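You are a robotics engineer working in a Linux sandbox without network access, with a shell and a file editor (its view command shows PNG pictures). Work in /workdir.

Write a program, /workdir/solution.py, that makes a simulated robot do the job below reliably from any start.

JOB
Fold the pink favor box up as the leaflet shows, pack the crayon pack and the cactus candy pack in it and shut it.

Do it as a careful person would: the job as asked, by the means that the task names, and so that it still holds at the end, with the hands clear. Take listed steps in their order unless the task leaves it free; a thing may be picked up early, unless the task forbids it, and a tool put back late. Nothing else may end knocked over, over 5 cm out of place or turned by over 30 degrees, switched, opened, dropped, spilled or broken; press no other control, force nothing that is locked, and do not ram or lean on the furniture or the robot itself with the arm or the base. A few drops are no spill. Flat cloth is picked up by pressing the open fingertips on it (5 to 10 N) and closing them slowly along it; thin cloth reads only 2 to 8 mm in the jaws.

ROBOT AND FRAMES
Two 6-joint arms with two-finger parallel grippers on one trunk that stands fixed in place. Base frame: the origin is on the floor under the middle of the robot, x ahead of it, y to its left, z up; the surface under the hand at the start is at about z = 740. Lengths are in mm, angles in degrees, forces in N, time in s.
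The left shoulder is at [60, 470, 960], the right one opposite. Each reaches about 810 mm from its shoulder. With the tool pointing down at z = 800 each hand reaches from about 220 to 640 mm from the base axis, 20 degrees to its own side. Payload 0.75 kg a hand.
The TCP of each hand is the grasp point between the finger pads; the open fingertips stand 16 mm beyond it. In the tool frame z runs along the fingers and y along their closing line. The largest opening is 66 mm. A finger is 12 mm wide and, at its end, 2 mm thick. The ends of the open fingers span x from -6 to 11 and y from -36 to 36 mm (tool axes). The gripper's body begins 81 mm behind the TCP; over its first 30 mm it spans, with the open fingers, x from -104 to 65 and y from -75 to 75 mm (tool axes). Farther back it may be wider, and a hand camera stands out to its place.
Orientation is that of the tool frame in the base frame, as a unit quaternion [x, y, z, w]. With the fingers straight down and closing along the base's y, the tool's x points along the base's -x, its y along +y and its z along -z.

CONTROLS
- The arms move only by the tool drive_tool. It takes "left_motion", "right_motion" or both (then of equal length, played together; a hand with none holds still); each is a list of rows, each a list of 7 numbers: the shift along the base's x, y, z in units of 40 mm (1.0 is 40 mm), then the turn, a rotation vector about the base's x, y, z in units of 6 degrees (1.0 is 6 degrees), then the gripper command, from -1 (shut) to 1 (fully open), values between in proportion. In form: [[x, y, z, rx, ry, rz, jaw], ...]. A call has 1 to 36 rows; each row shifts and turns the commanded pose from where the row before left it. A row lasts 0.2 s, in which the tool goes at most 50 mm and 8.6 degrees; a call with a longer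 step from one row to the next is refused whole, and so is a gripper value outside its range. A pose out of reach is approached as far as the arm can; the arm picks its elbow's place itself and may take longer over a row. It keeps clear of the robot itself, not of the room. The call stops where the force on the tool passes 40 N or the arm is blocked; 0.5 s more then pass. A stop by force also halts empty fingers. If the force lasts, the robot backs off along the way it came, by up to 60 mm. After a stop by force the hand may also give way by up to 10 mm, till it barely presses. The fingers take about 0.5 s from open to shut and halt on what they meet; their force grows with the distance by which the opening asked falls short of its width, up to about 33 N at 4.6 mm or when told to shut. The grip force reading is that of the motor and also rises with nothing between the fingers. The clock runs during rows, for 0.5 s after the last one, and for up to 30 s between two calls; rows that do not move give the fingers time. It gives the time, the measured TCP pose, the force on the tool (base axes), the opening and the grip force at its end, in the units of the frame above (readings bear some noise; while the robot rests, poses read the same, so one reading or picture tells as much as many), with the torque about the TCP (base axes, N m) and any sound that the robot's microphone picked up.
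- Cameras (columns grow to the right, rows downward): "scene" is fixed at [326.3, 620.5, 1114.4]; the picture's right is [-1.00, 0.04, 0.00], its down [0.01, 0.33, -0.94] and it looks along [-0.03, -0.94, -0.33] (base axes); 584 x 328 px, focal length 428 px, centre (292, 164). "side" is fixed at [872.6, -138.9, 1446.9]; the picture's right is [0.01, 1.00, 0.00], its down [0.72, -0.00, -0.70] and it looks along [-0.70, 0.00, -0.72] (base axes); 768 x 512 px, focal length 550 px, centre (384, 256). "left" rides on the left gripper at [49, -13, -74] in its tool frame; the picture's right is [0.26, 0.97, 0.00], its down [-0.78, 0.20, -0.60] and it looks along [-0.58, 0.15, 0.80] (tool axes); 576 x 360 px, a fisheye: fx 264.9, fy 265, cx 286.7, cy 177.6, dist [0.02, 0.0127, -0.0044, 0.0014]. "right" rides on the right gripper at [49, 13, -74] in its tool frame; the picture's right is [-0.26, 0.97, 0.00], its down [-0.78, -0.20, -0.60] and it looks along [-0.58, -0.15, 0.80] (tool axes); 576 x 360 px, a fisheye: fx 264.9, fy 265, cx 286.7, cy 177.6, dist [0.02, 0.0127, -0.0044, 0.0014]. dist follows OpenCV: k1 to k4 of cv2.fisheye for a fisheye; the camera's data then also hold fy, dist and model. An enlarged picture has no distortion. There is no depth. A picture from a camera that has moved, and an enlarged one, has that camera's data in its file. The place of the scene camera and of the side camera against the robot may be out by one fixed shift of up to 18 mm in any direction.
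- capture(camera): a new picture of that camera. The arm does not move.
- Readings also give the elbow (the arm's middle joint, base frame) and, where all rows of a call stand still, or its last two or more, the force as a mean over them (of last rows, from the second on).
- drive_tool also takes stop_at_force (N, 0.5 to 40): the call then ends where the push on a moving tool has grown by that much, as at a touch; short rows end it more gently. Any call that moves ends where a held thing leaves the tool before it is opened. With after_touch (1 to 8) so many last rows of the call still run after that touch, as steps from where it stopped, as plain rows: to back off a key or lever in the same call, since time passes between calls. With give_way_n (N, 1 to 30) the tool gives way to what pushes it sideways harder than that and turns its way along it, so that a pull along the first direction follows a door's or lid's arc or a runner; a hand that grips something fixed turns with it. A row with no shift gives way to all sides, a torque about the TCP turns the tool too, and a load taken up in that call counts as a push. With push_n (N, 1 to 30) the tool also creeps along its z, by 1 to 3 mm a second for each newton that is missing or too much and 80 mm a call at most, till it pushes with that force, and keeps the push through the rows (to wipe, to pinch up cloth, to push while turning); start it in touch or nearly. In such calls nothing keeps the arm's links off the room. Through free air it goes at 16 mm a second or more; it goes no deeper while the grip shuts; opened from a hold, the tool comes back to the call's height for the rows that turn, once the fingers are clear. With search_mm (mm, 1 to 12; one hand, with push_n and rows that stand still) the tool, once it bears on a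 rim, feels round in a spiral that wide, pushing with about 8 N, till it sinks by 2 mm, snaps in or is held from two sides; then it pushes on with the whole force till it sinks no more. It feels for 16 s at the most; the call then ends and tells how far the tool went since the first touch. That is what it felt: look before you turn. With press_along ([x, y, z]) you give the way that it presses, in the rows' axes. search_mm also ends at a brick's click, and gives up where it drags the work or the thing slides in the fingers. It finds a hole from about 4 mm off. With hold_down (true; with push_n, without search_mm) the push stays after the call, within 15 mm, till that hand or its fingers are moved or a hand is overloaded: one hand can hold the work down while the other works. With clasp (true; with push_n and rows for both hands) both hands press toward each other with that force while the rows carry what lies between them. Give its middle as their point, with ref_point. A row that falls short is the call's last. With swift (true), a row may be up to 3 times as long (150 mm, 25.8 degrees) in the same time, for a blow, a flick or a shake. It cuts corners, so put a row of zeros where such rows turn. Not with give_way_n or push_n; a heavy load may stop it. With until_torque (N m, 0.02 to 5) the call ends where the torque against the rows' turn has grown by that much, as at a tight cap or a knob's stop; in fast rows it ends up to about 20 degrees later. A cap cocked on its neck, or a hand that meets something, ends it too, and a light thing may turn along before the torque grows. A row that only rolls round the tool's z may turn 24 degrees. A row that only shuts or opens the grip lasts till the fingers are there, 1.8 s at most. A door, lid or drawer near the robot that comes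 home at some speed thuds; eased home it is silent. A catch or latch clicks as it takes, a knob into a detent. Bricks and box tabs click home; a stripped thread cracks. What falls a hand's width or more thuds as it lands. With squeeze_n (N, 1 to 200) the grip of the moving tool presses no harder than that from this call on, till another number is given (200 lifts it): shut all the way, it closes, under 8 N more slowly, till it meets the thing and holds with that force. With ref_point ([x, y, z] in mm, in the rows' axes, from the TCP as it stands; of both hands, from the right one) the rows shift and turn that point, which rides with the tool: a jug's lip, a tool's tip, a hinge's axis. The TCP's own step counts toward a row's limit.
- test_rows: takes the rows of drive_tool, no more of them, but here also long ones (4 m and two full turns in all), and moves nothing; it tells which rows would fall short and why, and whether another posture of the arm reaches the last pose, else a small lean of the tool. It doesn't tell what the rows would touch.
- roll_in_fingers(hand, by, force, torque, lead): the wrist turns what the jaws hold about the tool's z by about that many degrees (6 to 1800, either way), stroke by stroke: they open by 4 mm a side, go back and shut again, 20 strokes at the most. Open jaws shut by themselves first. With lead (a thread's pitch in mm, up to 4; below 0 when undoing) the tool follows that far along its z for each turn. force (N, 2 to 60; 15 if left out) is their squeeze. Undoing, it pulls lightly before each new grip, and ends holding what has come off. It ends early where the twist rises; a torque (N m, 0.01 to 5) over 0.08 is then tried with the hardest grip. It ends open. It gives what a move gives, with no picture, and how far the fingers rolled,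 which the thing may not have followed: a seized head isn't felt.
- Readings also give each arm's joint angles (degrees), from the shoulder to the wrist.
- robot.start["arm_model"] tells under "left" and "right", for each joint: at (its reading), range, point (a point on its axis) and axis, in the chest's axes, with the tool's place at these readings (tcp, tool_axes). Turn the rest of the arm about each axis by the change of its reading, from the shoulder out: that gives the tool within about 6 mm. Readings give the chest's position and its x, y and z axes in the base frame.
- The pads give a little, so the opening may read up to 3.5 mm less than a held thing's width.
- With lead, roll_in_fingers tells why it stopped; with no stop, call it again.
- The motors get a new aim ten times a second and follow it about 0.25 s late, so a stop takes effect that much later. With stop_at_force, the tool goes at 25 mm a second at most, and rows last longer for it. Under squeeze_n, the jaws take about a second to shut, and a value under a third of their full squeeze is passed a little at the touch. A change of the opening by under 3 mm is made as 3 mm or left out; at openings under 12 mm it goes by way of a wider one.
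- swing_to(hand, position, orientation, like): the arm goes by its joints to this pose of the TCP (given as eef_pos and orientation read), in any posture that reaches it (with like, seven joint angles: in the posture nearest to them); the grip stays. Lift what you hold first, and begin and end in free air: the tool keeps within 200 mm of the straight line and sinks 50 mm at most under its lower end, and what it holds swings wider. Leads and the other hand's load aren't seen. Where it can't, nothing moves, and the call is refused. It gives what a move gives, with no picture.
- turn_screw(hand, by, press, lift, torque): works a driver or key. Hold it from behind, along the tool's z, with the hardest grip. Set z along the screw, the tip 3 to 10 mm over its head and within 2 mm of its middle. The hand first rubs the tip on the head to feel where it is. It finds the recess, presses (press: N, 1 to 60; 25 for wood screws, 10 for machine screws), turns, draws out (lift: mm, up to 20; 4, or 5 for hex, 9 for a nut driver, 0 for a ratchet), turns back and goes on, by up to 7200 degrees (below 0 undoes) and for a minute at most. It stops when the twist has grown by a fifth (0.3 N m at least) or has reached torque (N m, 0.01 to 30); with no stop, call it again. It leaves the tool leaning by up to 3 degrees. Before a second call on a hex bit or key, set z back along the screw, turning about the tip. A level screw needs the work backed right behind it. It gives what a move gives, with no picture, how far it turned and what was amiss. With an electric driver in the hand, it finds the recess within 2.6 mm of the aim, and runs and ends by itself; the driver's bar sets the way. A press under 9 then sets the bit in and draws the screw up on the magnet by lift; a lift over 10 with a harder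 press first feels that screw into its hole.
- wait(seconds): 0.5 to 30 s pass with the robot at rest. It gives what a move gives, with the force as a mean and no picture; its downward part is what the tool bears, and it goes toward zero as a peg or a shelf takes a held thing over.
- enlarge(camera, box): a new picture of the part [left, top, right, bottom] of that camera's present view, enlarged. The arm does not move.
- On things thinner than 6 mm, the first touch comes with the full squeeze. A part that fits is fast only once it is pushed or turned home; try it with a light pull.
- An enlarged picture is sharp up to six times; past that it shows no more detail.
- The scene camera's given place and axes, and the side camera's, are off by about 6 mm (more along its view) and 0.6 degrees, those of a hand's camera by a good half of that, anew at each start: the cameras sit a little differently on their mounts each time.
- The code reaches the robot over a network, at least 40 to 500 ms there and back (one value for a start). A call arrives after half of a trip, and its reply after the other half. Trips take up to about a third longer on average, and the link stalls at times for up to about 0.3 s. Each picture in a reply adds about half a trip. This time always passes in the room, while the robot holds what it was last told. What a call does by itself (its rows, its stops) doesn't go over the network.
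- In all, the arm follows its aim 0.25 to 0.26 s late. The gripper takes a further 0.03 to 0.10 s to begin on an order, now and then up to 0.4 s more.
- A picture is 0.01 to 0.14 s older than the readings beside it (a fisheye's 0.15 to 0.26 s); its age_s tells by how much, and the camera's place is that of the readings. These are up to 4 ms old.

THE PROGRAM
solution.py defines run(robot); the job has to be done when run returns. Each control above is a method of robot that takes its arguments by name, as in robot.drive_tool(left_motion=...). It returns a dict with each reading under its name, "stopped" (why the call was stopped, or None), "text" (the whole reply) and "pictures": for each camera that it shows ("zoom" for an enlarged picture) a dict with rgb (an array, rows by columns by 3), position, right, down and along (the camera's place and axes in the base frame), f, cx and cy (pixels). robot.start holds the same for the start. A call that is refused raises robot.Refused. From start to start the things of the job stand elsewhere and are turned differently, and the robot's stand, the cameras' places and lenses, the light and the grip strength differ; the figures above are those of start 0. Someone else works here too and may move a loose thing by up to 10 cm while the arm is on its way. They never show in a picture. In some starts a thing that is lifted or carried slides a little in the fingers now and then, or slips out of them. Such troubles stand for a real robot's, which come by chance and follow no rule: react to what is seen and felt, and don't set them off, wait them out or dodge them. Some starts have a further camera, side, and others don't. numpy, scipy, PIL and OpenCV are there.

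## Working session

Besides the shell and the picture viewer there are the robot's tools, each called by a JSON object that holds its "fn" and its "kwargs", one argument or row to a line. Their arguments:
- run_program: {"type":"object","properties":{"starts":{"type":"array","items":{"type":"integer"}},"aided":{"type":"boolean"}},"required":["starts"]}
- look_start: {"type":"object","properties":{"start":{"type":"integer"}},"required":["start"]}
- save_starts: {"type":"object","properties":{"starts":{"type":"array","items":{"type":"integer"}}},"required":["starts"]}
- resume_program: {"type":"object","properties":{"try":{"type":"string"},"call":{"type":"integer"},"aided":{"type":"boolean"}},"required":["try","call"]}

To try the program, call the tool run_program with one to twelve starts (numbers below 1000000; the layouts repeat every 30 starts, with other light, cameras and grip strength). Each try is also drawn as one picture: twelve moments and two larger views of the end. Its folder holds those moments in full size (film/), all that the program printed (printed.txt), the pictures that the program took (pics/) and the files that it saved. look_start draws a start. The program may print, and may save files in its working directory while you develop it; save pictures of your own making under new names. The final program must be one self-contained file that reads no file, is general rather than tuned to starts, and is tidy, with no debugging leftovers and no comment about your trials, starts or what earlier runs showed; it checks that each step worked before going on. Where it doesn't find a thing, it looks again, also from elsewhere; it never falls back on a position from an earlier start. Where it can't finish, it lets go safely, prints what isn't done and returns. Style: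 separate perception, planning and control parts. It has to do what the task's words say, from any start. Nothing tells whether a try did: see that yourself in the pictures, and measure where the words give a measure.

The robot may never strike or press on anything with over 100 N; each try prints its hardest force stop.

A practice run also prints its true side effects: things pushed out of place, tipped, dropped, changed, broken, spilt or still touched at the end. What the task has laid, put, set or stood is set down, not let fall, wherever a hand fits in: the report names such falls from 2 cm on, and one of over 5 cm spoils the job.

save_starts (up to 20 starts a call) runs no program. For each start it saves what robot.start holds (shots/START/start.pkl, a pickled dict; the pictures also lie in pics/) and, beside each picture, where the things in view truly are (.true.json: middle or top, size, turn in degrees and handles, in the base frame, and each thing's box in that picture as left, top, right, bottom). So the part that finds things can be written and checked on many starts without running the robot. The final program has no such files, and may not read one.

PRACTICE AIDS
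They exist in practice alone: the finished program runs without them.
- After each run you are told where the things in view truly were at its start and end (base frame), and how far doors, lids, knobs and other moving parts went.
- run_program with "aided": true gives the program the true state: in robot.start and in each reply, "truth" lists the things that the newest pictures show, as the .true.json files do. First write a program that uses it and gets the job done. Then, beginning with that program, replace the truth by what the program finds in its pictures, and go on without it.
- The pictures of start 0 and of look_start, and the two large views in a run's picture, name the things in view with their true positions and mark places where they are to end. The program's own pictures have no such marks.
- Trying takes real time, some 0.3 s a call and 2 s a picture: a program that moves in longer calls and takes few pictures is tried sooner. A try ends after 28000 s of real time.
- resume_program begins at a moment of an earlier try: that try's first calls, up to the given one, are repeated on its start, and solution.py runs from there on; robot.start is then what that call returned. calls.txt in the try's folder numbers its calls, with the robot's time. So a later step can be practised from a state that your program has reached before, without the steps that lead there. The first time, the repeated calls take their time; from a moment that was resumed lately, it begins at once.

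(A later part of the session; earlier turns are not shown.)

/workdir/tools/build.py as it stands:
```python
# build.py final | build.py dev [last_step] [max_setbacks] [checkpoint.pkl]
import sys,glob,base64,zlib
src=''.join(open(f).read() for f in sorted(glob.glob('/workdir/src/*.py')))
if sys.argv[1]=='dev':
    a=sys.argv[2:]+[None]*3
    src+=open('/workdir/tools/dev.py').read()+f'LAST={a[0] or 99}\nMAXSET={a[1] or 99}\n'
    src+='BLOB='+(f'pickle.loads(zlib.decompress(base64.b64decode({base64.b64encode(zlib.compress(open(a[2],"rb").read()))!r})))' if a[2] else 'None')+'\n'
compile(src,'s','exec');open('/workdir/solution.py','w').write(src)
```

```bash
cd /workdir && cat tools/dev.py; sed -n 1,866p src/d_planning.py | head -c 29000
```

```text
# ---------------- dev hooks (never in the final program)
import pickle, base64, sys, time, zlib, copy, traceback
np.set_printoptions(precision=1, suppress=True, linewidth=200)
LOGF=open('log.txt','w')
def log(*a): print(*a,file=LOGF,flush=True)
def f0(v): return ','.join(str(int(round(x))) for x in v)
SHORT={n:{'front':'F','back':'B','lid':'L','tuck':'T'}.get(n) or ''.join(w[0] for w in n.split()) for n in HINGES}
def true_name(n):
    return 'pink favor box '+{'front':'front wall','back':'back wall','tuck':'tuck flap'}.get(n,n).replace('outer','outer wall').replace('inner','inner wall').replace(' top',' wall top').replace(' wing',' lid wing')
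class Spy:
    def __init__(s,r): s.r=r; s.start=r.start; s.Refused=r.Refused; s.n=0; s.T={}; s.last=r.start; s.shown={}; s.t=0; s.note(r.start)
    def note(s,x):
        s.T.update({t['name']:t for t in x.get('truth') or []}); s.t=x.get('time_s',s.t)
    def __getattr__(s,name):
        def call(**kw):
            try: x=getattr(s.r,name)(**kw)
            except s.Refused as e: log('  !! REFUSED',str(e)[:200]); raise
            s.n+=1; s.note(x)
            if 'left_eef_pos' in x:
                s.last=x
                ex={k:v for k,v in x.items() if v and not k.startswith(('left_','right_','chest','time','text','truth','stops so','stopped in','pictures')) and 'allow' not in k}
                if ex: log('  !!',str(ex)[:150])
            return x
        return call
    def box(s):
        b=s.T.get('pink favor box'); return None if b is None else np.array([*b['centre'][:2],(b['yaw']+270)%360-180])
    def folds(s): return {n:s.T[true_name(n)]['now'] for n in HINGES if true_name(n) in s.T}
    def changes(s):
        o=[];v={SHORT[n]:np.array([a]) for n,a in s.folds().items()}
        if s.box() is not None: v['box']=s.box(); v['tilt']=np.array([s.T['pink favor box']['tilt']])
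        for n in ('crayon pack','cactus candy pack'):
            if n in s.T: v[n[:3]]=np.array([*s.T[n]['centre'],s.T[n]['yaw'],s.T[n]['tilt']])
        for k,a in v.items():
            if np.abs(a-s.shown.get(k,0)).max()>1.5: o.append(f'{k}={f0(a)}'); s.shown[k]=a
        return ' '.join(o)
def where():
    f=sys._getframe(2)
    while f.f_code.co_name in('move','press','approach','look','_move','<listcomp>'): f=f.f_back
    return f'{f.f_code.co_name[:11]}+{f.f_lineno-f.f_code.co_firstlineno}'
def inbox(tk,p,h): x,y,a=tk.place(); return (p-[x,y,TABLE])@rot_z(a)*[1,SIDE[h],1]
_m0=Driver.move
def _move(s,*keys,**kw):
    inner=sys._getframe(1).f_code is _m0.__code__
    try: _m0(s,*keys,**kw)
    finally:
        if not inner:
            o=[]
            for h,a in s.arms.items():
                if any(k.hand==h for k in keys):
                    R=rot_z(a.tracker.place()[2])*[1,SIDE[h],1];F=np.array(s.robot.last[h+'_contact_force'])
                    o.append(f'{h[0]} {f0(inbox(a.tracker,a.pose()[0],h))} e{f0(a.miss()@R)}'+(f' F{f0(F@R)}' if np.linalg.norm(F)>20 else '')+(f' w{a.width}/{s.robot.last[h+"_finger_force"]:.0f}' if abs(a.width-a.opening)>(1.4 if a.opening<60 else 3) else ''))
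            log(f'#{s.robot.n} {where()}',*o,'|',s.robot.changes())
Driver.move=_move
Tracker.spread=lambda s,name:np.sqrt(np.diag(s.covariance)[s.FOLDS][HINGES.index(name)])
LOOKS=[];SPY=[None]
_u0=Tracker.update
def _update(s,pictures,*a,**k):
    spy=SPY[0];rec=dict(n=spy.n,where=where(),before=copy.deepcopy({x:y for x,y in s.__dict__.items() if x!='blank'}),args=(a,k),truth=(spy.box(),spy.folds()),T=dict(spy.T),
        pics=[(p.camera,{**{x:y for x,y in p.data.items() if x!='rgb'},'png':cv2.imencode('.png',np.asarray(p.data['rgb'],np.uint8))[1]},p.posture) for p in pictures])
    tips=lambda:[inbox(s,arm_chain(p.camera,p.posture[0]+s.joint_error(p.camera,*p.posture))[0],p.camera) for p in pictures if p.posture is not None]
    t0=tips(); r=_u0(s,pictures,*a,**k); pickle.dump(rec,open(f'look{spy.n:03d}.pkl','wb'))
    o=[f'{SHORT[n]}={s.fold(n):.0f}~{s.spread(n):.0f}'+(f'({spy.folds()[n]:.0f})' if n in spy.folds() else '') for i,n in enumerate(HINGES)
       if abs(s.fold(n)-rec['before']['state'][6+i])>3 or rec['before']['covariance'][6+i,6+i]>100 or abs(s.fold(n)-spy.folds().get(n,s.fold(n)))>6]
    log(f'  LOOK{spy.n} {r[0]:.0f}/{r[1]:.2f}','d',*[f0(b-c) for b,c in zip(tips(),t0)],'box',f0(s.place()-(0 if spy.box() is None else spy.box())),*o,'|',spy.changes())
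    return r
Tracker.update=_update
def snapshot(job):
    plain=lambda o,skip:{k:v for k,v in o.__dict__.items() if k not in skip}
    return dict(job=plain(job,('tracker','driver','hands','left','right','both')),tracker=plain(job.tracker,('blank',)),
        arms={h:plain(a,('tracker',)) for h,a in job.driver.arms.items()},driver=plain(job.driver,('robot','arms','scene')),n=job.driver.robot.n,
        last={k:v for k,v in job.driver.robot.last.items() if k.startswith(('left_','right_'))},scene={k:v for k,v in job.driver.scene.data.items() if k!='rgb'},size=job.driver.scene.table.shape)
_i0,_s0,_r0=Job.__init__,Job.steps,run
def _init(job,robot):
    _i0(job,robot)
    if BLOB:
        d=BLOB; job.__dict__.update(d['job']); job.tracker.__dict__.update(d['tracker']); job.driver.__dict__.update(d['driver']); robot.n=d['n']
        for h,a in job.driver.arms.items(): a.__dict__.update(d['arms'][h])
class Halt(BaseException): pass
def _steps(job):
    def wrap(i,f):
        def g(*a):
            spy=job.driver.robot
            if SETBACKS[0]>MAXSET: raise Halt
            pickle.dump(dict(snapshot(job),step=i),open(f'ck{spy.n:03d}.pkl','wb')); log(f'== {i} {f.__name__} call {spy.n} t={spy.t:.0f} real={time.time()-T0:.0f}')
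            if i>LAST: raise Halt
            try: f(*a)
            except Setback as e:
                log('  SETBACK',str(e)[:90]); print(i,f.__name__,str(e)[:60]); SETBACKS[0]+=1
                if SETBACKS[0]>MAXSET: pickle.dump(dict(snapshot(job),step=i),open(f'ck{spy.n:03d}.pkl','wb')); raise Halt
                raise
        return g
    return [(w,wrap(i,f),*a) for i,(w,f,*a) in enumerate(_s0(job))][BLOB['step'] if BLOB else 0:]
Job.__init__,Job.steps=_init,_steps
T0=time.time();SETBACKS=[0]
def run(robot):
    spy=SPY[0]=Spy(robot)
    if BLOB: spy.last=spy.start={**BLOB['last'],'pictures':{'scene':dict(BLOB['scene'],rgb=np.zeros((*BLOB['size'],3),np.uint8))}}
    try: _r0(spy)
    except Halt: pass
    except Exception: log(traceback.format_exc()); print('CRASH')
    log(f'END t={spy.t:.0f} real={time.time()-T0:.0f}',spy.changes())


# =============================================================================
# Planning
# =============================================================================

BACKWARD, OUTWARD, INWARD = (1, 0, 0), (0, 1, 0), (0, -1, 0)


class Hand:
    """Makes one hand's waypoints.

    A place is (toward the lid, outward, up) in the box's frame; a lean holds the angles of `attitude`.
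    """

    def __init__(self, arm, tracker):
        self.arm, self.tracker = arm, tracker
        self.name, self.side = arm.hand, SIDE[arm.hand]

    def vector(self, shift):
        return rot_z(self.tracker.place()[2]) @ (np.array(shift) * (1, self.side, 1))

    def point(self, place):
        return np.r_[self.tracker.place()[:2], TABLE] + self.vector(place)

    def to(self, *pose, **more):
        return Key(self.name, *pose, **more)

    def at(self, place, lean=None, opening=None, speed=150, **more):
        axes = lean and rot_z(self.tracker.place()[2]) @ attitude(self.name, *lean)
        return self.to(self.point(place), axes, opening, speed, **more)

    def by(self, shift, speed=150, **more):
        return self.to(self.arm.aim()[0] + self.vector(shift), speed=speed, **more)

    def aside(self, lean=(20, 0, 90)):
        """Clear of the box, with the jaws open and the camera on it."""
        x, y, _ = self.tracker.place()
        position = np.clip(x - 10, 330, 390), y + 190 * self.side, TABLE + 115
        return self.to(position, attitude(self.name, *lean), OPEN, swing=True)

    def jaws(self, opening):
        return self.to(opening=opening)

    def push(self, force, **more):
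        return self.to(force=-force * UP, **more)

    def pause(self, seconds):
        return self.to(rows=seconds / 0.2)

    def lift_off(self, height):
        """Ease off a push, rise straight up and open."""
        position = self.arm.pose()[0]
        return [self.to(position, force=0), self.to(position + 20 * UP, rows=1.5),
                self.to(position + height * UP, opening=OPEN)]

    def finger(self, place, lean, opening, other, speed=50, **more):
        """One fingertip at a place, with the second one toward `other`."""
        key = self.at(place, lean, opening, speed, **more)
        key.position += key.axes[:, 1] * np.sign(key.axes[:, 1] @ self.vector(other)) * opening / 2
        return key

    def across_side(self, out, up, lean, opening=OPEN, speed=40, **more):
        """Jaws across the middle of the side wall, with the inner fingertip at this place."""
        return self.finger((0, out, up), (lean, 0, 180, -10), opening, OUTWARD, speed, **more)

    def astride(self, angle, radius, out, back, up=0.52, speed=50, opening=OPEN, hinge=FLOOR_U, roll=None):
        """Jaws round the side edge of a panel that stands at `angle`, with the lower finger behind it."""
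        roll = roll or min(angle, 105)
        body = self.vector((back, np.sqrt(1 - back ** 2 - up ** 2), up))
        normal = self.vector((-sin(roll), 0, cos(roll)))
        jaws = unit(normal - body * (normal @ body))
        place = self.point((hinge + radius * cos(angle), out, HALF_CARD + radius * sin(angle)))
        axes = np.c_[self.side * np.cross(jaws, body), -self.side * jaws, -body]
        return self.to(place + jaws * opening / 2 - HALF_CARD * normal, axes, opening, speed)

    def turned(self, key, place, angle):
        """A key carried along with a panel that folds toward the front about a crease at `place`."""
        hinge, turn = self.point(place), rotation(-self.side * angle * self.vector(OUTWARD))
        key.position, key.axes = hinge + turn @ (key.position - hinge), turn @ key.axes
        return key

    def with_lid(self, key, angle):
        """A key for the upright lid, carried along as the lid is lowered by `angle`."""
        return self.turned(key, (FLOOR_U, 0, HALF_CARD + WALL), angle)

    def holds_two_layers(self):
        return 3.8 < self.arm.width < 9


class Job:
    """The steps of the job. Each one checks its result, raises Setback if it is amiss, and can be done again."""

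    PARKING = np.array([500.0, 385.0])
    WORKPLACE = np.array([372.0, 0.0, 0.0])
    HOLDING = (20, 0, -90)

    def __init__(self, robot):
        self.tracker = Tracker()
        self.driver = Driver(robot, self.tracker)
        self.hands = {name: Hand(arm, self.tracker) for name, arm in self.driver.arms.items()}
        self.left, self.right = self.both = self.hands["left"], self.hands["right"]
        self.stand, self.table_edge = np.zeros((0, 2)), BASE_X
        self.packs = {}

    def steps(self):
        left, right = self.both
        return [("find the blank and the packs", self.survey),
                ("make room round the blank", self.make_room),
                ("lay the blank straight", self.straighten),
                ("lift the lid's edge", self.lift_edge),
                ("crease the front and the back wall", self.crease_walls),
                ("fold the front wall up", self.fold_front),
                ("fold the left ears in", self.fold_ears, left, right),
                ("fold the right ears in", self.fold_ears, right, left),
                ("roll the left wall in and lock it", self.lock_side, left, self.close_left_side),
                ("roll the right wall in and lock it", self.lock_side, right, self.close_right_side),
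                ("pack the crayons", self.pack, "crayon pack"),
                ("pack the candy", self.pack, "candy pack"),
                ("fold the lid's wings in", self.fold_wings),
                ("shut the lid", self.shut_lid),
                ("make sure that the wings are inside", self.check_wings)]

    # ---- shared moves

    def move(self, *keys, **options):
        self.driver.move(*keys, **options)

    def fold(self, name):
        return self.tracker.fold(name)

    def look(self, folds=None, slide=4.0, or_else=()):
        """Bring what is known up to date; `folds` are the angles that should have changed, `or_else` other outcomes."""
        pictures = [self.driver.picture(hand) for hand in SIDE]
        pictures.append(self.driver.scene_picture(self.left.point((40, 0, 50)), 300))
        if self.tracker.update_from_best([folds or {}, *or_else], pictures, slide) < GOOD_FIT:
            raise Setback("the box does not look as it should")
        return pictures

    def approach(self, plan, folds=None):
        """Go through the planned keys, look from there, and follow the box if it isn't where it was."""
        self.move(*plan(), free=True)
        for _ in range(3):
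            self.look(folds)
            keys, folds = {key.hand: key for key in plan()}.values(), None
            off = max(np.linalg.norm(key.position - self.hands[key.hand].arm.aim()[0]) for key in keys)
            if off > 30:
                raise Setback("the box has been moved")
            self.move(*keys, exact=True)
            if off < 8:
                return

    def room(self, keys):
        return min(room(key.hand, key.position, key.axes, self.stand) for key in keys)

    def easiest(self, options):
        """The first list of keys that leaves the arm room, or else the one with the most room."""
        return max(options, key=lambda keys: min(self.room(keys), 0))

    def withdraw(self, hand):
        """Put down a pack, let go, draw the fingers out along their length and go aside."""
        if hand.arm.width - hand.arm.opening > 35:
            self.move(hand.to(np.r_[hand.arm.aim()[0][:2], TABLE + 80]), hand.at((-25, 50, 80)),
                      hand.at((-25, 240, 80)), hand.at((-25, 240, 6), speed=80))
        position, axes = hand.arm.aim()
        back = position - 70 * axes[:, 2]
        high = np.r_[back[:2], max(back[2], TABLE + 130)]
        self.move(hand.push(0), hand.jaws(np.clip(hand.arm.width + 12, 38, OPEN)))
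        self.move(hand.to(back, speed=70), hand.to(high), hand.to(hand.aside().position + 15 * UP), hand.aside(),
                  free=True, squeeze_n=200)

    def back_off(self):
        """Withdraw both hands; one that holds the box goes last."""
        for hand in sorted(self.both, key=lambda hand: hand.arm.width - hand.arm.opening > 1.2 or hand.arm.pressing):
            self.withdraw(hand)

    def recover(self):
        """After a setback, get clear and find out how the box is now."""
        self.back_off()
        self.look({name: angle for name, angle in self.tracker.folds().items()
                   if angle > 4 or not name.endswith(("top", "inner"))}, slide=20)

    def astray(self):
        """Whether the box has wandered too far for both hands to work on it."""
< truncated lines 287-388 >
...ze_n=7)
                self.check_grip(name)
                return goal
            near = off < 30
        raise Setback(f"the {name} could not be made out")

    def draw_out(self, name, middle):
        """Press on a pack that lies where it can't be gripped, and draw it toward the open table."""
        hand = self.hands[PACKS[name][0]]
        top = np.r_[middle, TABLE + PACKS[name][3]]
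        way = 70 * unit(np.r_[(420, 370 * hand.side) - middle, 0])
        axes = self.easiest([[hand.to(top - 15 * UP, attitude(hand.name, 0, back, turn))]
                             for back in (0, 15, -15, 30, -30) for turn in (0, 90, 180)])[0].axes
        self.move(hand.to(top + 60 * UP, axes, 0, swing=True), hand.to(top + 12 * UP), exact=True)
        self.driver.press([hand.name], 7, PACKS[name][3])
        self.move(hand.to(hand.arm.aim()[0] + way, speed=50))
        self.move(*hand.lift_off(70), free=True)

    def check_grip(self, name):
        hand, _, width, _ = PACKS[name]
        if not -6 < self.hands[hand].arm.width - width < 3:
            raise Setback(f"the {name} is not in the fingers")

    def make_room(self):
        """Set aside each pack that lies where the blank and the hands have to go."""
        for name, (side, length, width, _) in PACKS.items():
            hand = self.hands[side]
            if name not in self.packs:
                self.search(name)
            middle, heading = self.packs[name]
            if hand.side * middle[1] - (length * abs(sin(heading)) + width * abs(cos(heading))) / 2 > 325:
                continue
            place = self.PARKING * (1, hand.side)
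            goal = self.pick(name, place, (30 * hand.side, 210 * hand.side), (0, 15, -15, 30, -30))
            self.move(hand.by((0, 0, 15), 60), hand.to(goal.position + 15 * UP, goal.axes, swing=True), free=True)
            self.check_grip(name)
            self.move(hand.to(goal.position - UP, speed=40), hand.pause(0.2), hand.jaws(OPEN))
            self.move(hand.to(goal.position + 70 * UP), hand.aside(), squeeze_n=200)
            self.packs[name] = place, 30 * hand.side

    # ---- the flat blank

    def short_of_stand(self, x):
        """This x for the flat blank, or a lesser one at which its flap stays clear of the leaflet's stand."""
        ahead = np.sort(self.stand[np.abs(self.stand[:, 1]) < 90, 0])
        foot = ahead[10:].min(initial=np.inf)  # the nearest few points may be noise
        return np.clip(foot - 276, 285, x)

    def straighten(self, slack=1.0):
        self.slide(np.array([self.short_of_stand(316), 5, 0]), slack)

    def slide(self, goal, slack=1.0):
        """Press on both side walls and draw the blank to a place (x, y, yaw)."""
        def way(hand):
            start, options = self.tracker.place(), []
            rows = max(np.abs((goal - start) / (60, 60, 30)).max(), 0.5)
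            for u, out, back in product((0, 35, 82), (6, 14, 22, 30), (0, 10, 20)):
                options.append([hand.to((x, y, TABLE) + rot_z(yaw) @ (u, 115 * hand.side, 0),
                                        attitude(hand.name, out, back, -hand.side * yaw), rows=rows)
                                for x, y, yaw in np.linspace(start, goal, 7)])
            return self.easiest(options)

        def above(height, opening, **more):
            return [hand.to(key.position + height * UP, key.axes, opening, **more)
                    for hand in self.both for key in way(hand)[:1]]

        for attempt in range(6):
            if np.abs((goal - self.tracker.place()) / (7, 15, 4)).max() < slack + attempt / 10:
                return
            if attempt == 0:
                self.approach(lambda: above(60, OPEN, swing=True))
            self.move(*above(20, 0), *above(12, 0), free=True)
            self.driver.press(SIDE, 12)
            keys = way(self.left) + way(self.right)
            for key in keys:
                key.position[2] = self.hands[key.hand].arm.aim()[0][2]
            strain = np.array([hand.arm.miss() for hand in self.both])
            self.move(*keys)
            lags = np.clip(strain - [hand.arm.miss() for hand in self.both], -12, 12)
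            self.move(*[hand.to(hand.arm.aim()[0] + (lag[0], lags[:, 1].mean(), 0), speed=50)
                        for hand, lag in zip(self.both, lags)])
            self.move(*[key for hand in self.both for key in hand.lift_off(58)], free=True)
            self.tracker.expect_place(*goal)
            self.look()
        raise Setback("the blank does not follow the fingers")

    def lift_edge(self):
        """Pry the right wing up; if that fails, the fingertip may have landed on the card, and is set farther out."""
        for gap in (6, 10):
            if self.fold("right wing") < 7:
                self.straighten(2)
                self.pry_wing(gap)
        if self.fold("right wing") < 7:
            raise Setback("the wing lies flat")

    def pry_wing(self, gap):
        """Draw the right wing's edge against a fingertip that stands on the table, and raise it with that finger."""
        left, right = self.both
        u, edge, span = 178, 122.6, 46
        self.approach(lambda: [right.finger((u, edge + gap, 45), (10,), OPEN, INWARD, 150, swing=True),
                               left.at((u, 60, 45), (35, 0, 90), OPEN, swing=True)])
        self.move(right.finger((u, edge + gap, 10), (10,), OPEN, INWARD, 120), left.at((u, 60, 12)), exact=True)
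        self.driver.press(["right"], 10, 0)
        self.driver.press(["left"], 14)
        sunk = right.arm.miss()[2]
        self.move(left.by((0, -12 - gap, 0), 30), right.pause(0.6), right.by((0, -6, sunk), rows=1, force=0))
        self.move(*[right.by((0, -6 - span * (1 - cos(a)), sunk + 1.3 * span * sin(a)), 25) for a in range(0, 46, 5)])
        self.move(right.by((0, 35, 5), 60), right.by((-10, 55, 40)),
                  left.pause(0.2), left.push(0), left.by((0, 0, 50)), free=True)
        self.look({"right wing": 14})

    def crease_walls(self):
        """Lift the lid twice: with the front wall held down, then with the floor held down."""
        left, right = self.both
        holding = (0, 0, 180, 15)
        if self.creased():
            return
        if self.tracker.place()[0] < self.table_edge + 80:  # the front wall needs the table under it
            self.slide(np.array([self.short_of_stand(min(self.table_edge + 95, self.WORKPLACE[0])), 0, 0]))
        self.move(left.at((-40, 20, 70), (10, 0, 135), OPEN, swing=True),
                  right.finger((172, 160, 60), (56,), OPEN, INWARD, 150, swing=True), free=True)
        self.approach(lambda: [left.at((-69, -30, 40), holding),
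                               right.finger((172, 140, 25), (56,), OPEN, INWARD, 100)])
        self.move(left.at((-69, -30, 12)), right.finger((172, 132, 5), (56,), OPEN, INWARD, 60), exact=True)
        self.driver.press(["left"], 19)
        self.move(*[right.finger(place, (56,), OPEN, INWARD, 40) for place in ((172, 90, 5), (170, 62, 10))])
        self.move(*[right.astride(angle, 222, 60, back, speed=90, hinge=-FLOOR_U)
                    for angle, back in ((10, 0.1), (25, 0.2), (40, 0.3), (55, 0.35))], right.pause(1))
        self.move(*[right.astride(angle, 222, 60, back, speed=110, hinge=-FLOOR_U)
                    for angle, back in ((40, 0.3), (25, 0.2), (10, 0.15))])
        u = max(-32, 272 - self.tracker.place()[0])
        self.move(left.push(0), left.by((0, 0, 45)), left.at((u, 10, 55), (20, 0, 110), 40),
                  left.at((u, 10, 15), (25, 0, 90)), free=True)
        self.driver.press(["left"], 20)
        self.move(*[right.astride(*pose, speed=70) for pose in
                    ((45, 95, 58, 0.35), (70, 75, 55, 0.4), (85, 55, 50, 0.4), (80 - 0.7 * u, 47, 50, 0.4))],
                  right.pause(1))
        self.move(right.astride(70, 55, 62, 0.35, 0.4, 80), right.astride(38, 65, 64, 0.35, 0.42, 80))
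        self.move(left.push(0), left.by((0, 0, 50)), left.at((-20, 130, 70), opening=OPEN),
                  right.astride(38, 70, 160, 0.35, 0.42, 100), right.at((0, 170, 80), (25, 0, 40)), free=True)
        self.look({"front": 8, "back": 38, "lid": 0}, slide=10)
        if not self.creased():
            raise Setback("the walls are not creased")

    def creased(self):
        return self.fold("front") > 10 and self.fold("back") > 26

    # ---- walls and ears

    def fold_front(self):
        """Hook the front wall far over the floor and keep it there, so that it springs back to upright."""
        left, right = self.both
        lean = (0, -10, -90)

        def edge(angle):
            place = outer_face("front", 54.2, -26, {"front": angle}) + (14, 0, -12)
            return left.finger(place, lean, OPEN, BACKWARD, 30)

        def face(angle, opening, speed=50):
            return left.finger(outer_face("front", 44, -26, {"front": angle}),
                               (min(25, 0.6 * (angle - 50)), -10, -90), opening, BACKWARD, speed)

        self.slide(self.WORKPLACE)
        self.move(left.finger((-100, 60, 70), lean, OPEN, BACKWARD, 150, swing=True),
                  right.at((20, 80, 70), (37, 0, 90), OPEN, swing=True), free=True)
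        self.approach(lambda: [left.finger((-117, 26, 40), lean, OPEN, BACKWARD, 150), right.at((28, 60, 40))])
        self.move(left.finger((-115, 26, 6), lean, OPEN, BACKWARD, 100), right.at((28, 44, 12), opening=36), exact=True)
        self.driver.press(["right"], 18)
        self.move(*map(edge, (19, 25, 30, 40, 50)))
        self.move(*[face(*step) for step in ((73, 60), (88, 50), (105, 40), (125, 35), (136, 30))], face(150, 30, 20))
        for angle in (156, 160, 163, 166):
            if left.arm.pose()[0][2] > TABLE + 27 and max(left.arm.load, right.arm.load) < 30:
                self.move(face(angle, 30, 15))
        self.move(left.pause(5))
        self.move(*[face(angle, 45, speed) for angle, speed in ((150, 70), (120, 70), (95, 40), (70, 30))],
                  left.finger((-75, 56, 80), (25, -10, -90), 45, BACKWARD, 100))
        self.move(left.at((-60, 128, 95), opening=OPEN),
                  right.push(0), right.at((25, 75, 70)), right.at((-10, 150, 90), (25, 0, 90), OPEN), free=True)
        self.look({"front": 87, "left front ear": -12, "right front ear": -12})
        if self.fold("front") < 81:
            raise Setback("the front wall does not stand")

    def hold_floor(self, hand):
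        """Press the floor down, with a finger that keeps the front wall from tipping inward."""
        self.move(hand.at((-19, 30, 65), opening=26), hand.at((-22, 12, 10)), free=True)
        self.driver.press([hand.name], 20)

    def reach_in(self, hand):
        """Come to rest above the floor, clear of the walls, and look."""
        self.approach(lambda: [hand.aside(self.HOLDING), hand.at((-25, 42, 115), self.HOLDING)])

    def fold_ears(self, hand, helper):
        """Sweep and pinch the front ear, then scoop the back ear over."""
        front_ear, back_ear = f"{hand.name} front ear", f"{hand.name} back ear"

        def front(along, out, inside, opening, speed, pitch=-12):
            place = outer_face("front", along, -out, {"front": self.fold("front")}, -HALF_CARD - inside)
            return hand.at(place, (8, 0, -90, pitch), opening, speed)

        def back(angle, along=36, gap=0, speed=50, **more):
            folds = {"back": self.fold("back"), "left back ear": angle}
            place = outer_face("left back ear", along, -28 - max(gap, 0) / 2, folds, gap)
            return hand.finger(place, (50, 0, 0, -20), OPEN, INWARD, speed, **more)

        self.slide(self.WORKPLACE, 2.5)
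        self.move(hand.aside((8, 0, -90, -12)), helper.aside(self.HOLDING), free=True)
        self.approach(lambda: [front(80, 128, -20, OPEN, 150), helper.at((-10, 42, 90), self.HOLDING, OPEN)])
        self.hold_floor(helper)
        if self.fold(front_ear) < 70:
            self.move(front(65, 74, -22, 0, 120, -8), front(27, 74, -22, 0, 100, -8), front(22, 116, -20, 0, 80, -8),
                      front(16, 118, 12, 56, 50), front(20, 85, 10, 52, 60), front(22, 54, 6, 42, 60))
            self.move(front(22, 54, 8, 6, 50), hand.pause(0.2))
            if hand.arm.width > 11:
                raise Setback("the ear has jammed")
            self.move(front(22, 56, 24, 40, 50), front(35, 106, 24, 45, 70), front(90, 125, 20, 45, 150))
            self.tracker.expect({front_ear: 91})
        if self.fold(back_ear) < 70:
            self.approach(lambda: [back(0, 75, -55, 150, swing=True), back(0, 66, 12, 80)])
            self.move(back(0, 38, 12), *[back(angle) for angle in (30, 60, 90, 120, 150, 175)], back(175, gap=-5))
            self.move(*[back(angle, speed=80) for angle in (150, 120, 80)], back(70, 80, speed=120))
            self.tracker.expect({back_ear: 91})
        if hand is self.left:
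            self.move(helper.push(0), helper.at((-10, 42, 90)), helper.at((-10, 150, 100), opening=OPEN),
                      hand.aside(), free=True)
        self.look()
        if min(self.fold(front_ear), self.fold(back_ear)) < 70:
            raise Setback("an ear stands out")

    # ---- side walls

    def lock_side(self, hand, close):
        """Roll a side wall in and press it home; its tabs have to click into the floor."""
        if not self.side_stands(hand):
            close()
            self.look_at_side(hand)
        elif not self.tabs_clicked():
            self.approach(lambda: [hand.across_side(52, 90, -2, speed=150, swing=True)])
            self.pinch_side(hand)
        if not self.side_stands(hand):
            raise Setback(f"the {hand.name} wall has sprung open")
        self.press_rim(hand)
        if not self.tabs_clicked():
            self.look_at_side(hand)
            raise Setback(f"the {hand.name} wall has not locked")
        parts = "outer", "top", "inner", "back ear", "front ear"
        self.tracker.expect({f"{hand.name} {part}": 90 for part in parts}, 1)
        self.look()

    def press_rim(self, hand):
        """Press on the inner edge of a side wall's top, and farther out if the fingers slide off that."""
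        for out in (77.5, 79.5, 81.5):
            self.move(hand.at((-10, out, 90), (-5, 0, 90, -8), 0), hand.at((-10, out, 66)), exact=True)
            self.driver.press([hand.name], 24, 58)
            borne = hand.arm.pose()[0][2] > TABLE + 45
            self.move(hand.push(0), hand.at((-10, out, 85)), hand.at((-10, 150, 110)), hand.aside(), free=True)
            if borne:
                return
            self.look()
        raise Setback(f"the fingers slide off the {hand.name} wall")

    def side_stands(self, hand):
        return self.fold(f"{hand.name} outer") > 78

    def tabs_clicked(self):
        return self.driver.heard.count("click") >= 2

    def look_at_side(self, hand):
        """Unless its tabs have clicked, a side wall may have sprung open, and the back wall with it."""
        names = [f"{hand.name} {part}" for part in ("outer"
```

```bash
cd /workdir && cat src/d_planning.py | tail -c +24001 | head -c 29500; wc -c src/d_planning.py tools/dev.py
```

```text
r((-75, 56, 80), (25, -10, -90), 45, BACKWARD, 100))
        self.move(left.at((-60, 128, 95), opening=OPEN),
                  right.push(0), right.at((25, 75, 70)), right.at((-10, 150, 90), (25, 0, 90), OPEN), free=True)
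        self.look({"front": 87, "left front ear": -12, "right front ear": -12})
        if self.fold("front") < 81:
            raise Setback("the front wall does not stand")

    def hold_floor(self, hand):
        """Press the floor down, with a finger that keeps the front wall from tipping inward."""
        self.move(hand.at((-19, 30, 65), opening=26), hand.at((-22, 12, 10)), free=True)
        self.driver.press([hand.name], 20)

    def reach_in(self, hand):
        """Come to rest above the floor, clear of the walls, and look."""
        self.approach(lambda: [hand.aside(self.HOLDING), hand.at((-25, 42, 115), self.HOLDING)])

    def fold_ears(self, hand, helper):
        """Sweep and pinch the front ear, then scoop the back ear over."""
        front_ear, back_ear = f"{hand.name} front ear", f"{hand.name} back ear"

        def front(along, out, inside, opening, speed, pitch=-12):
            place = outer_face("front", along, -out, {"front": self.fold("front")}, -HALF_CARD - inside)
            return hand.at(place, (8, 0, -90, pitch), opening, speed)

        def back(angle, along=36, gap=0, speed=50, **more):
            folds = {"back": self.fold("back"), "left back ear": angle}
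            place = outer_face("left back ear", along, -28 - max(gap, 0) / 2, folds, gap)
            return hand.finger(place, (50, 0, 0, -20), OPEN, INWARD, speed, **more)

        self.slide(self.WORKPLACE, 2.5)
        self.move(hand.aside((8, 0, -90, -12)), helper.aside(self.HOLDING), free=True)
        self.approach(lambda: [front(80, 128, -20, OPEN, 150), helper.at((-10, 42, 90), self.HOLDING, OPEN)])
        self.hold_floor(helper)
        if self.fold(front_ear) < 70:
            self.move(front(65, 74, -22, 0, 120, -8), front(27, 74, -22, 0, 100, -8), front(22, 116, -20, 0, 80, -8),
                      front(16, 118, 12, 56, 50), front(20, 85, 10, 52, 60), front(22, 54, 6, 42, 60))
            self.move(front(22, 54, 8, 6, 50), hand.pause(0.2))
            if hand.arm.width > 11:
                raise Setback("the ear has jammed")
            self.move(front(22, 56, 24, 40, 50), front(35, 106, 24, 45, 70), front(90, 125, 20, 45, 150))
            self.tracker.expect({front_ear: 91})
        if self.fold(back_ear) < 70:
            self.approach(lambda: [back(0, 75, -55, 150, swing=True), back(0, 66, 12, 80)])
            self.move(back(0, 38, 12), *[back(angle) for angle in (30, 60, 90, 120, 150, 175)], back(175, gap=-5))
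            self.move(*[back(angle, speed=80) for angle in (150, 120, 80)], back(70, 80, speed=120))
            self.tracker.expect({back_ear: 91})
        if hand is self.left:
            self.move(helper.push(0), helper.at((-10, 42, 90)), helper.at((-10, 150, 100), opening=OPEN),
                      hand.aside(), free=True)
        self.look()
        if min(self.fold(front_ear), self.fold(back_ear)) < 70:
            raise Setback("an ear stands out")

    # ---- side walls

    def lock_side(self, hand, close):
        """Roll a side wall in and press it home; its tabs have to click into the floor."""
        if not self.side_stands(hand):
            close()
            self.look_at_side(hand)
        elif not self.tabs_clicked():
            self.approach(lambda: [hand.across_side(52, 90, -2, speed=150, swing=True)])
            self.pinch_side(hand)
        if not self.side_stands(hand):
            raise Setback(f"the {hand.name} wall has sprung open")
        self.press_rim(hand)
        if not self.tabs_clicked():
            self.look_at_side(hand)
            raise Setback(f"the {hand.name} wall has not locked")
        parts = "outer", "top", "inner", "back ear", "front ear"
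        self.tracker.expect({f"{hand.name} {part}": 90 for part in parts}, 1)
        self.look()

    def press_rim(self, hand):
        """Press on the inner edge of a side wall's top, and farther out if the fingers slide off that."""
        for out in (77.5, 79.5, 81.5):
            self.move(hand.at((-10, out, 90), (-5, 0, 90, -8), 0), hand.at((-10, out, 66)), exact=True)
            self.driver.press([hand.name], 24, 58)
            borne = hand.arm.pose()[0][2] > TABLE + 45
            self.move(hand.push(0), hand.at((-10, out, 85)), hand.at((-10, 150, 110)), hand.aside(), free=True)
            if borne:
                return
            self.look()
        raise Setback(f"the fingers slide off the {hand.name} wall")

    def side_stands(self, hand):
        return self.fold(f"{hand.name} outer") > 78

    def tabs_clicked(self):
        return self.driver.heard.count("click") >= 2

    def look_at_side(self, hand):
        """Unless its tabs have clicked, a side wall may have sprung open, and the back wall with it."""
        names = [f"{hand.name} {part}" for part in ("outer", "top", "inner")]
        standing, sprung = dict(zip(names, (90, 82, 98))), dict(zip(names, (50, 45, 60)))
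        self.look(standing, or_else=() if self.tabs_clicked() else (sprung, {**sprung, "back": 48}))

    def close_left_side(self):
        """Hold the back wall upright, lift the box by it to get under the left side, and roll that in."""
        left, right = self.both
        if not left.arm.force.any():
            if self.fold("left outer") < 15:
                self.slide(self.WORKPLACE, 2.5)
            self.move(right.aside(), free=True)
            self.reach_in(left)
            self.hold_floor(left)
        self.approach(lambda: [right.astride(60, 90, 170, 0.4, 0.5, 150), right.astride(24, 68, 160, 0.4, 0.45, 120)])
        try:
            self.grip_back_wall()
            self.raise_side(left, 28, [right.by((0, 0, 22), 40)], [right.by((0, 0, 0), 40), right.push(15)])
            for _ in range(3):
                self.square_front_wall()
                self.square_back_wall()
                if self.roll_side(left):
                    break
        except Setback:
            self.withdraw(left)
            self.look({"left outer": self.fold("left outer"), "back": 87, "right back ear": 170})
            raise
        finally:
            self.release_back_wall()

    def grip_back_wall(self):
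        """While the left hand holds the floor, the right one raises the back wall and grips it with its ear."""
        left, right = self.both
        self.move(right.astride(24, 68, 70, 0.4, 0.45, 80), right.astride(60, 52, 70, 0.45, 0.42),
                  right.astride(96, 36, 70, 0.45, 0.42))
        self.move(right.astride(94, 36, 66, 0.3, 0.42, opening=40), right.astride(92, 36, 58, 0, 0.42, opening=30),
                  right.astride(91, 36, 58, 0, 0.42, opening=6, roll=90), right.jaws(0), right.pause(0.4),
                  left.push(12))
        self.move(left.push(0), left.at((-25, 40, 115)), left.at((-25, 170, 115)), left.aside(), free=True)
        self.look({"back": 87, "right back ear": 170})
        if self.fold("back") < 72 or right.arm.width < 1:
            raise Setback("the back wall is not in the fingers")
        if self.astray():
            self.bring_back(right)

    def square_front_wall(self):
        """Push the front wall upright. It stays nearly so, and the side wall's top can then pass over its ear."""
        left = self.left

        def finger(u, up, speed):
            return left.finger((u, 15, up), self.HOLDING, 36, BACKWARD, speed)

        self.reach_in(left)
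        self.move(finger(-82, 75, 150), finger(-82, 44, 80), finger(-52, 44, 40), left.pause(0.4), finger(-70, 46, 25))
        self.move(finger(-75, 100, 150), left.at((-25, 170, 120)), left.aside(), free=True)
        self.tracker.expect({"front": 86}, 3)

    def square_back_wall(self):
        """Turn the grip about the back wall's crease till that is nearly upright, for the side to lean on."""
        right = self.right
        for _ in range(2):
            short = np.clip(87.5 - self.fold("back"), -7, 7)
            if abs(short) < 2.5:
                return
            upright = right.turned(right.to(*right.arm.aim(), rows=3), (FLOOR_U, 0, 0), short)
            self.move(right.push(6), upright, right.push(15))
            self.look({"back": 87})

    def release_back_wall(self):
        """Let go of the back wall; unless the left side keeps it up, it is let down along its arc."""
        right = self.right
        if self.side_stands(self.left):
            angle, away = 84, [right.by((0, 20, 25), 60), right.by((0, 90, 45), 80)]
        else:
            self.reach_in(self.left)
            self.hold_floor(self.left)
            angle, away = 42, [right.astride(*pose) for pose in ((90, 36, 66, 0.3, 0.42), (60, 52, 70, 0.45, 0.42),
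                                                                 (26, 68, 70, 0.4, 0.45), (26, 68, 170, 0.4, 0.45, 80))]
        self.move(right.push(0), right.jaws(40), right.pause(0.2), *away,
                  right.at((10, 190, 115)), right.aside(), free=True)
        self.tracker.expect({"back": angle, "right back ear": 110})

    def close_right_side(self):
        """Hold the left wall, push the pried wing back, tip the box to get under the right side, and roll that in."""
        left, right = self.both
        self.grip_left_wall()
        if self.fold("right outer") < 15:
            self.move(right.at((0, 150, 118), (50,), 0, swing=True), right.at((5, 106, 118)),
                      right.at((74, 106, 118), speed=70), right.pause(0.4),
                      right.at((30, 110, 118)), right.at((15, 160, 110)), free=True)
            self.tracker.expect({"right wing": 0, "lid": -2, "right back ear": 130})
        self.raise_side(right, -5, [self.on_left_wall(9, up=3)], [self.on_left_wall(-1), left.push(15)])
        for _ in range(3):
            if self.roll_side(right):
                break
        self.release_left_wall()

    def on_left_wall(self, tilt, opening=0, up=0):
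        """The left jaws round the left wall, with the box tipped toward it by `tilt`."""
        place = (-10, 88 + 42 * sin(tilt) - 3 * cos(tilt), 42 * cos(tilt) + 3 * sin(tilt) + up)
        return self.left.at(place, (tilt, 0, 180, -10), opening, 50)

    def grip_left_wall(self):
        left = self.left
        self.approach(lambda: [left.at((-10, 85, 85), (0, 0, 180, -10), OPEN, swing=True)])
        self.move(self.on_left_wall(0, 40), left.jaws(0), left.pause(0.4))
        if self.astray():
            self.bring_back(left)

    def release_left_wall(self):
        left = self.left
        self.move(left.push(0), left.jaws(40), left.by((0, 0, 50)), left.aside(), free=True)

    def keep_at_workplace(self):
        if self.astray():
            self.grip_left_wall()
            self.release_left_wall()

    def raise_side(self, hand, u, lift, lower):
        """Crease a side wall: a finger gets under it between the other hand's `lift` and `lower` keys."""
        def under(angle, radius=95, speed=60, **more):
            place = (u * max(0, 1 - angle / 60), FLOOR_V + radius * cos(angle), max(5, HALF_CARD + radius * sin(angle)))
            return hand.finger(place, (50,), OPEN, INWARD, speed, **more)

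        if self.fold(f"{hand.name} outer") > 32:
            self.move(*lower)
            return
        self.approach(lambda: [under(15, 145, 150, swing=True)])
        self.move(under(0, 135, 80), exact=True)
        self.move(*lift)
        self.move(under(0, 92, 50))
        self.move(*lower)
        self.move(*[under(angle) for angle in (15, 30, 50, 70, 85, 98)])
        self.move(under(80, speed=90), under(55, speed=90), under(45, 150, 120))
        self.tracker.expect({f"{hand.name} outer": 44})

    def roll_side(self, hand):
        """Roll a side wall over its ears and pinch it; returns whether it then stands.

        A straight wall is pushed over by one finger; one that is creased already needs the other one behind it.
        """
        outer, top, inner = (f"{hand.name} {part}" for part in ("outer", "top", "inner"))
        curl, finger = self.fold(top) + self.fold(inner), hand.across_side

        def behind(angle, bend, lean, along, gap=0, speed=40, **more):
            place = outer_face("left inner", along, 0, {"left outer": angle, "left top": max(bend, curl)}, gap)
            return finger(*place[1:], lean, OPEN, speed, **more)

        self.driver.heard = ""
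        self.approach(lambda: [behind(42, 2, 8, 45, 40, 150, swing=True), behind(42, 2, 8, 40, 20, 80)], {outer: 44})
        self.tracker.expect({top: 30, inner: 40})
        if curl < 30:
            self.move(behind(60, 5, 14, 30, 12), behind(80, 8, 17, 15, 4), behind(90, 35, 17, 14),
                      behind(90, 70, 12, 15, speed=30), finger(65, 50, 3, speed=30))
        else:
            self.move(finger(98, 72, 18), finger(73, 59, 18), finger(68, 59, 18, 60), finger(62, 61, 18, 52),
                      finger(57, 62, 18, 40), finger(58, 59, 17, 33), finger(60, 48, 6, 32))
        self.pinch_side(hand)
        return self.side_stands(hand)

    def pinch_side(self, hand):
        """Pinch a side wall flat, and draw it down with a light grip so that its tabs enter the floor."""
        finger = hand.across_side
        self.move(finger(62, 36, -2, 33), finger(62, 9, -3, 33))
        self.move(finger(85, 10, -3, 0), hand.pause(0.4))
        for attempt in range(3):
            if attempt:  # a grip that has not eased can't slide down; one that shuts anew keeps to the limit
                self.move(hand.push(0), finger(76, 10, -3, 16))
                self.move(finger(85, 12, -3, 0), hand.pause(0.8))
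            self.move(hand.pause(0.6), finger(85, 4, -3, 0), hand.push(14, rows=3), squeeze_n=6)
            if self.tabs_clicked():
                break
        self.move(hand.push(0), finger(65, 8, -3, 40), finger(65, 65, -3, 40, 100), finger(60, 95, -3, OPEN, 100),
                  squeeze_n=200)
        self.look_at_side(hand)

    # ---- packing

    def pack(self, name):
        """Carry a pack low over the table, lift it over the wall in front of the wing and set it on the floor."""
        hand, width = self.hands[PACKS[name][0]], PACKS[name][2]
        lean = (0, 0, 180, -12)
        self.keep_at_workplace()
        self.pick(name, hand.point((3, 29, 0))[:2], self.tracker.place()[2:], (-12,))
        self.move(hand.by((0, 0, 15), 60), hand.at((-15, 190, 22), lean, swing=True), free=True)
        self.look()
        self.check_grip(name)
        self.move(hand.at((-20, 150, 78), lean), hand.at((-20, 50, 78)), hand.at((3, 29, 78)), exact=True)
        self.check_grip(name)
        self.move(hand.at((3, 29, 9), speed=80), hand.pause(0.4), hand.jaws(width + 8))
        self.move(hand.at((3, 29, 70)), hand.at((-10, 29, 100), opening=OPEN), free=True, squeeze_n=200)
        pictures = self.look()
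        self.move(hand.at((-20, 170, 110)), hand.aside(), free=True)
        if max(area_in_box(self.tracker, picture, name) for picture in pictures) < 1200:
            raise Setback(f"the {name} is not in the box")

    # ---- the lid

    def pinch_wing(self, hand, lean, sweep, height):
        """Sweep a wing round the lid's edge and pinch it against the lid.

        The box turns along in the other hand's grip, so each part of the arc is aimed anew.
        """
        wing = f"{hand.name} wing"

        def finger(u, out, opening, speed=60, up=sweep, **more):
            return hand.with_lid(hand.finger((u, out, up), lean, opening, BACKWARD, speed, **more), self.fold("lid"))

        for _ in range(3):
            closing, pinch = finger(36, 50, 30, up=height), finger(54, 50, 0, up=height)
            if self.fold(wing) > 55:
                self.move(finger(23, 150, 46, 120, swing=True), free=True)
            else:
                self.move(finger(82, 150, 1, 120, swing=True), finger(80, 109, 1, 100), free=True)
                self.move(finger(50, 108, 20))
                for angle, opening in ((35, 30), (48, 40), (62, 46), (80, 46)):
                    self.move(finger(FLOOR_U - 33 * sin(angle), 75 + 33 * cos(angle), opening))
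                    self.look({wing: angle}, slide=10)
            self.move(finger(23, 72, 46), finger(27, 59, 40), closing)
            self.move(pinch, hand.pause(0.4))
            if hand.holds_two_layers():
                return
            self.move(hand.jaws(40), hand.by((0, 110, 10), 80), free=True)
            self.look({wing: 45}, slide=10)
        raise Setback("the wing was not caught")

    def check_pinch(self, hand):
        """Feel a pinch once the other hand has let go; till then a wing that lies askew can pass for a folded one."""
        self.look({f"{hand.name} wing": 170 if hand.holds_two_layers() else 10}, slide=10)
        if not hand.holds_two_layers():
            raise Setback(f"the {hand.name} wing is not folded")

    def fold_wings(self):
        """Each hand holds the lid while the other folds a wing; the left one keeps its pinch."""
        left, right = self.both
        if self.fold("right wing") < 30:
            self.keep_at_workplace()
        self.approach(lambda: [left.at((56, 170, 120), (70, 0, -90), OPEN, swing=True),
                               right.at((40, 185, 125), (70, 0, 90), OPEN, swing=True)])
        if self.fold("left wing") > 55:
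            self.move(right.at((0, 130, 60), (40,), 0, swing=True), right.at((0, 94, 35), speed=60), free=True)
            self.pinch_wing(left, (70, 0, -90), 122, 128)
        else:
            self.move(left.at((56, 150, 116), opening=50), left.at((56.5, 48, 116), speed=90),
                      left.jaws(0), left.pause(0.4), right.at((80, 170, 120), opening=0))
            if not 0.8 < left.arm.width < 4:
                raise Setback("the lid is not in the fingers")
            self.pinch_wing(right, (70, 0, 90), 116, 116)
            self.move(left.jaws(40), left.by((0, 105, 0)), free=True)
            self.check_pinch(right)
            self.pinch_wing(left, (70, 0, -90), 122, 128)
            self.move(right.by((-10, 2, 0), 60, opening=50), right.by((-14, 50, 12), 80, opening=OPEN))
        self.move(right.at((40, 150, 145), opening=OPEN), free=True)
        self.tracker.expect({"right wing": 100})
        self.check_pinch(left)

    def shut_lid(self):
        """Tilt the lid, bend its flap under, let that dip behind the front wall, and press the lid down."""
        left, right = self.both

        def lid(angle, **more):
            return left.with_lid(left.at((54, 50, 128), (70, 0, -90), 0, 70, **more), angle)

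        def tuck(u, up, pitch=-15, speed=60, **more):
            return right.finger((u, -15, up), (12, 0, -90, pitch), OPEN, BACKWARD, speed, **more)

        if left.arm.opening > 0:
            self.fold_wings()
        self.bring_back(left, -7)
        self.move(*map(lid, np.linspace(self.fold("lid"), 48, 5)[1:]), right.at((0, 160, 190)))
        self.look({"lid": 48})
        self.move(tuck(-48, 185, -5, 150, swing=True), tuck(-53, 158, -10), free=True)
        self.move(tuck(-62, 125), tuck(-60, 95), tuck(-50, 75), tuck(-20, 80))
        self.move(tuck(-30, 70, rows=3), tuck(-40, 60, rows=3), lid(58, rows=3), lid(68, rows=3))
        self.move(tuck(-66, 72), tuck(-70, 110), free=True)
        self.look({"lid": 68, "tuck": 103}, slide=10)
        if self.fold("tuck") < 80:
            raise Setback("the flap is not behind the front wall")
        self.move(right.at((-30, 0, 125)), right.at((-30, 0, 115), (0, 0, -90), 0), right.at((-30, 0, 86), speed=60))
        position, axes = left.arm.aim()
        self.move(left.jaws(16), left.pause(0.2), left.to(position - 80 * axes[:, 2], speed=70))
        self.move(right.at((-30, 0, 60), speed=40), right.push(15), right.pause(1))
        self.move(right.push(0), right.at((-30, 25, 120)), right.at((-30, 150, 130)), right.aside(),
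                  left.aside(), free=True)
        self.look({"lid": 90, "tuck": 90, "left wing": 100})
        if self.fold("lid") < 82:
            raise Setback("the lid does not stay shut")

    def check_wings(self):
        """Look from above, where a wing that was left outside shows against the table."""
        self.move(*[hand.at((-15, 115, 150), (0,), OPEN, swing=True) for hand in self.both], free=True)
        self.look({"left wing": 100, "right wing": 100})
        self.move(*[hand.aside() for hand in self.both], free=True)
        if min(self.fold("left wing"), self.fold("right wing")) < 60:
            raise Setback("a wing sticks out")


def run(robot):
    """Take the steps in their order, each one up to five times."""
    job = Job(robot)
    steps, setbacks = job.steps(), []
    while steps and len(setbacks) < 5:
        _, step, *arguments = steps[0]
        try:
            if setbacks:
                job.recover()
            step(*arguments)
            steps, setbacks = steps[1:], []
        except (Setback, robot.Refused, np.linalg.LinAlgError) as setback:
            setbacks.append(setback)
    if steps:
        with suppress(Setback):
            job.back_off()
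        print(f"Gave up, as {setbacks[-1]}. Not done: {'; '.join(step[0] for step in steps)}.")
45213 src/d_planning.py
 6460 tools/dev.py
51673 total
```

```bash
cd /workdir && rm -rf tmp/src107 && cp -r src tmp/src107 && python3 tools/build.py dev 99 99 && echo built
```

```text
built
```

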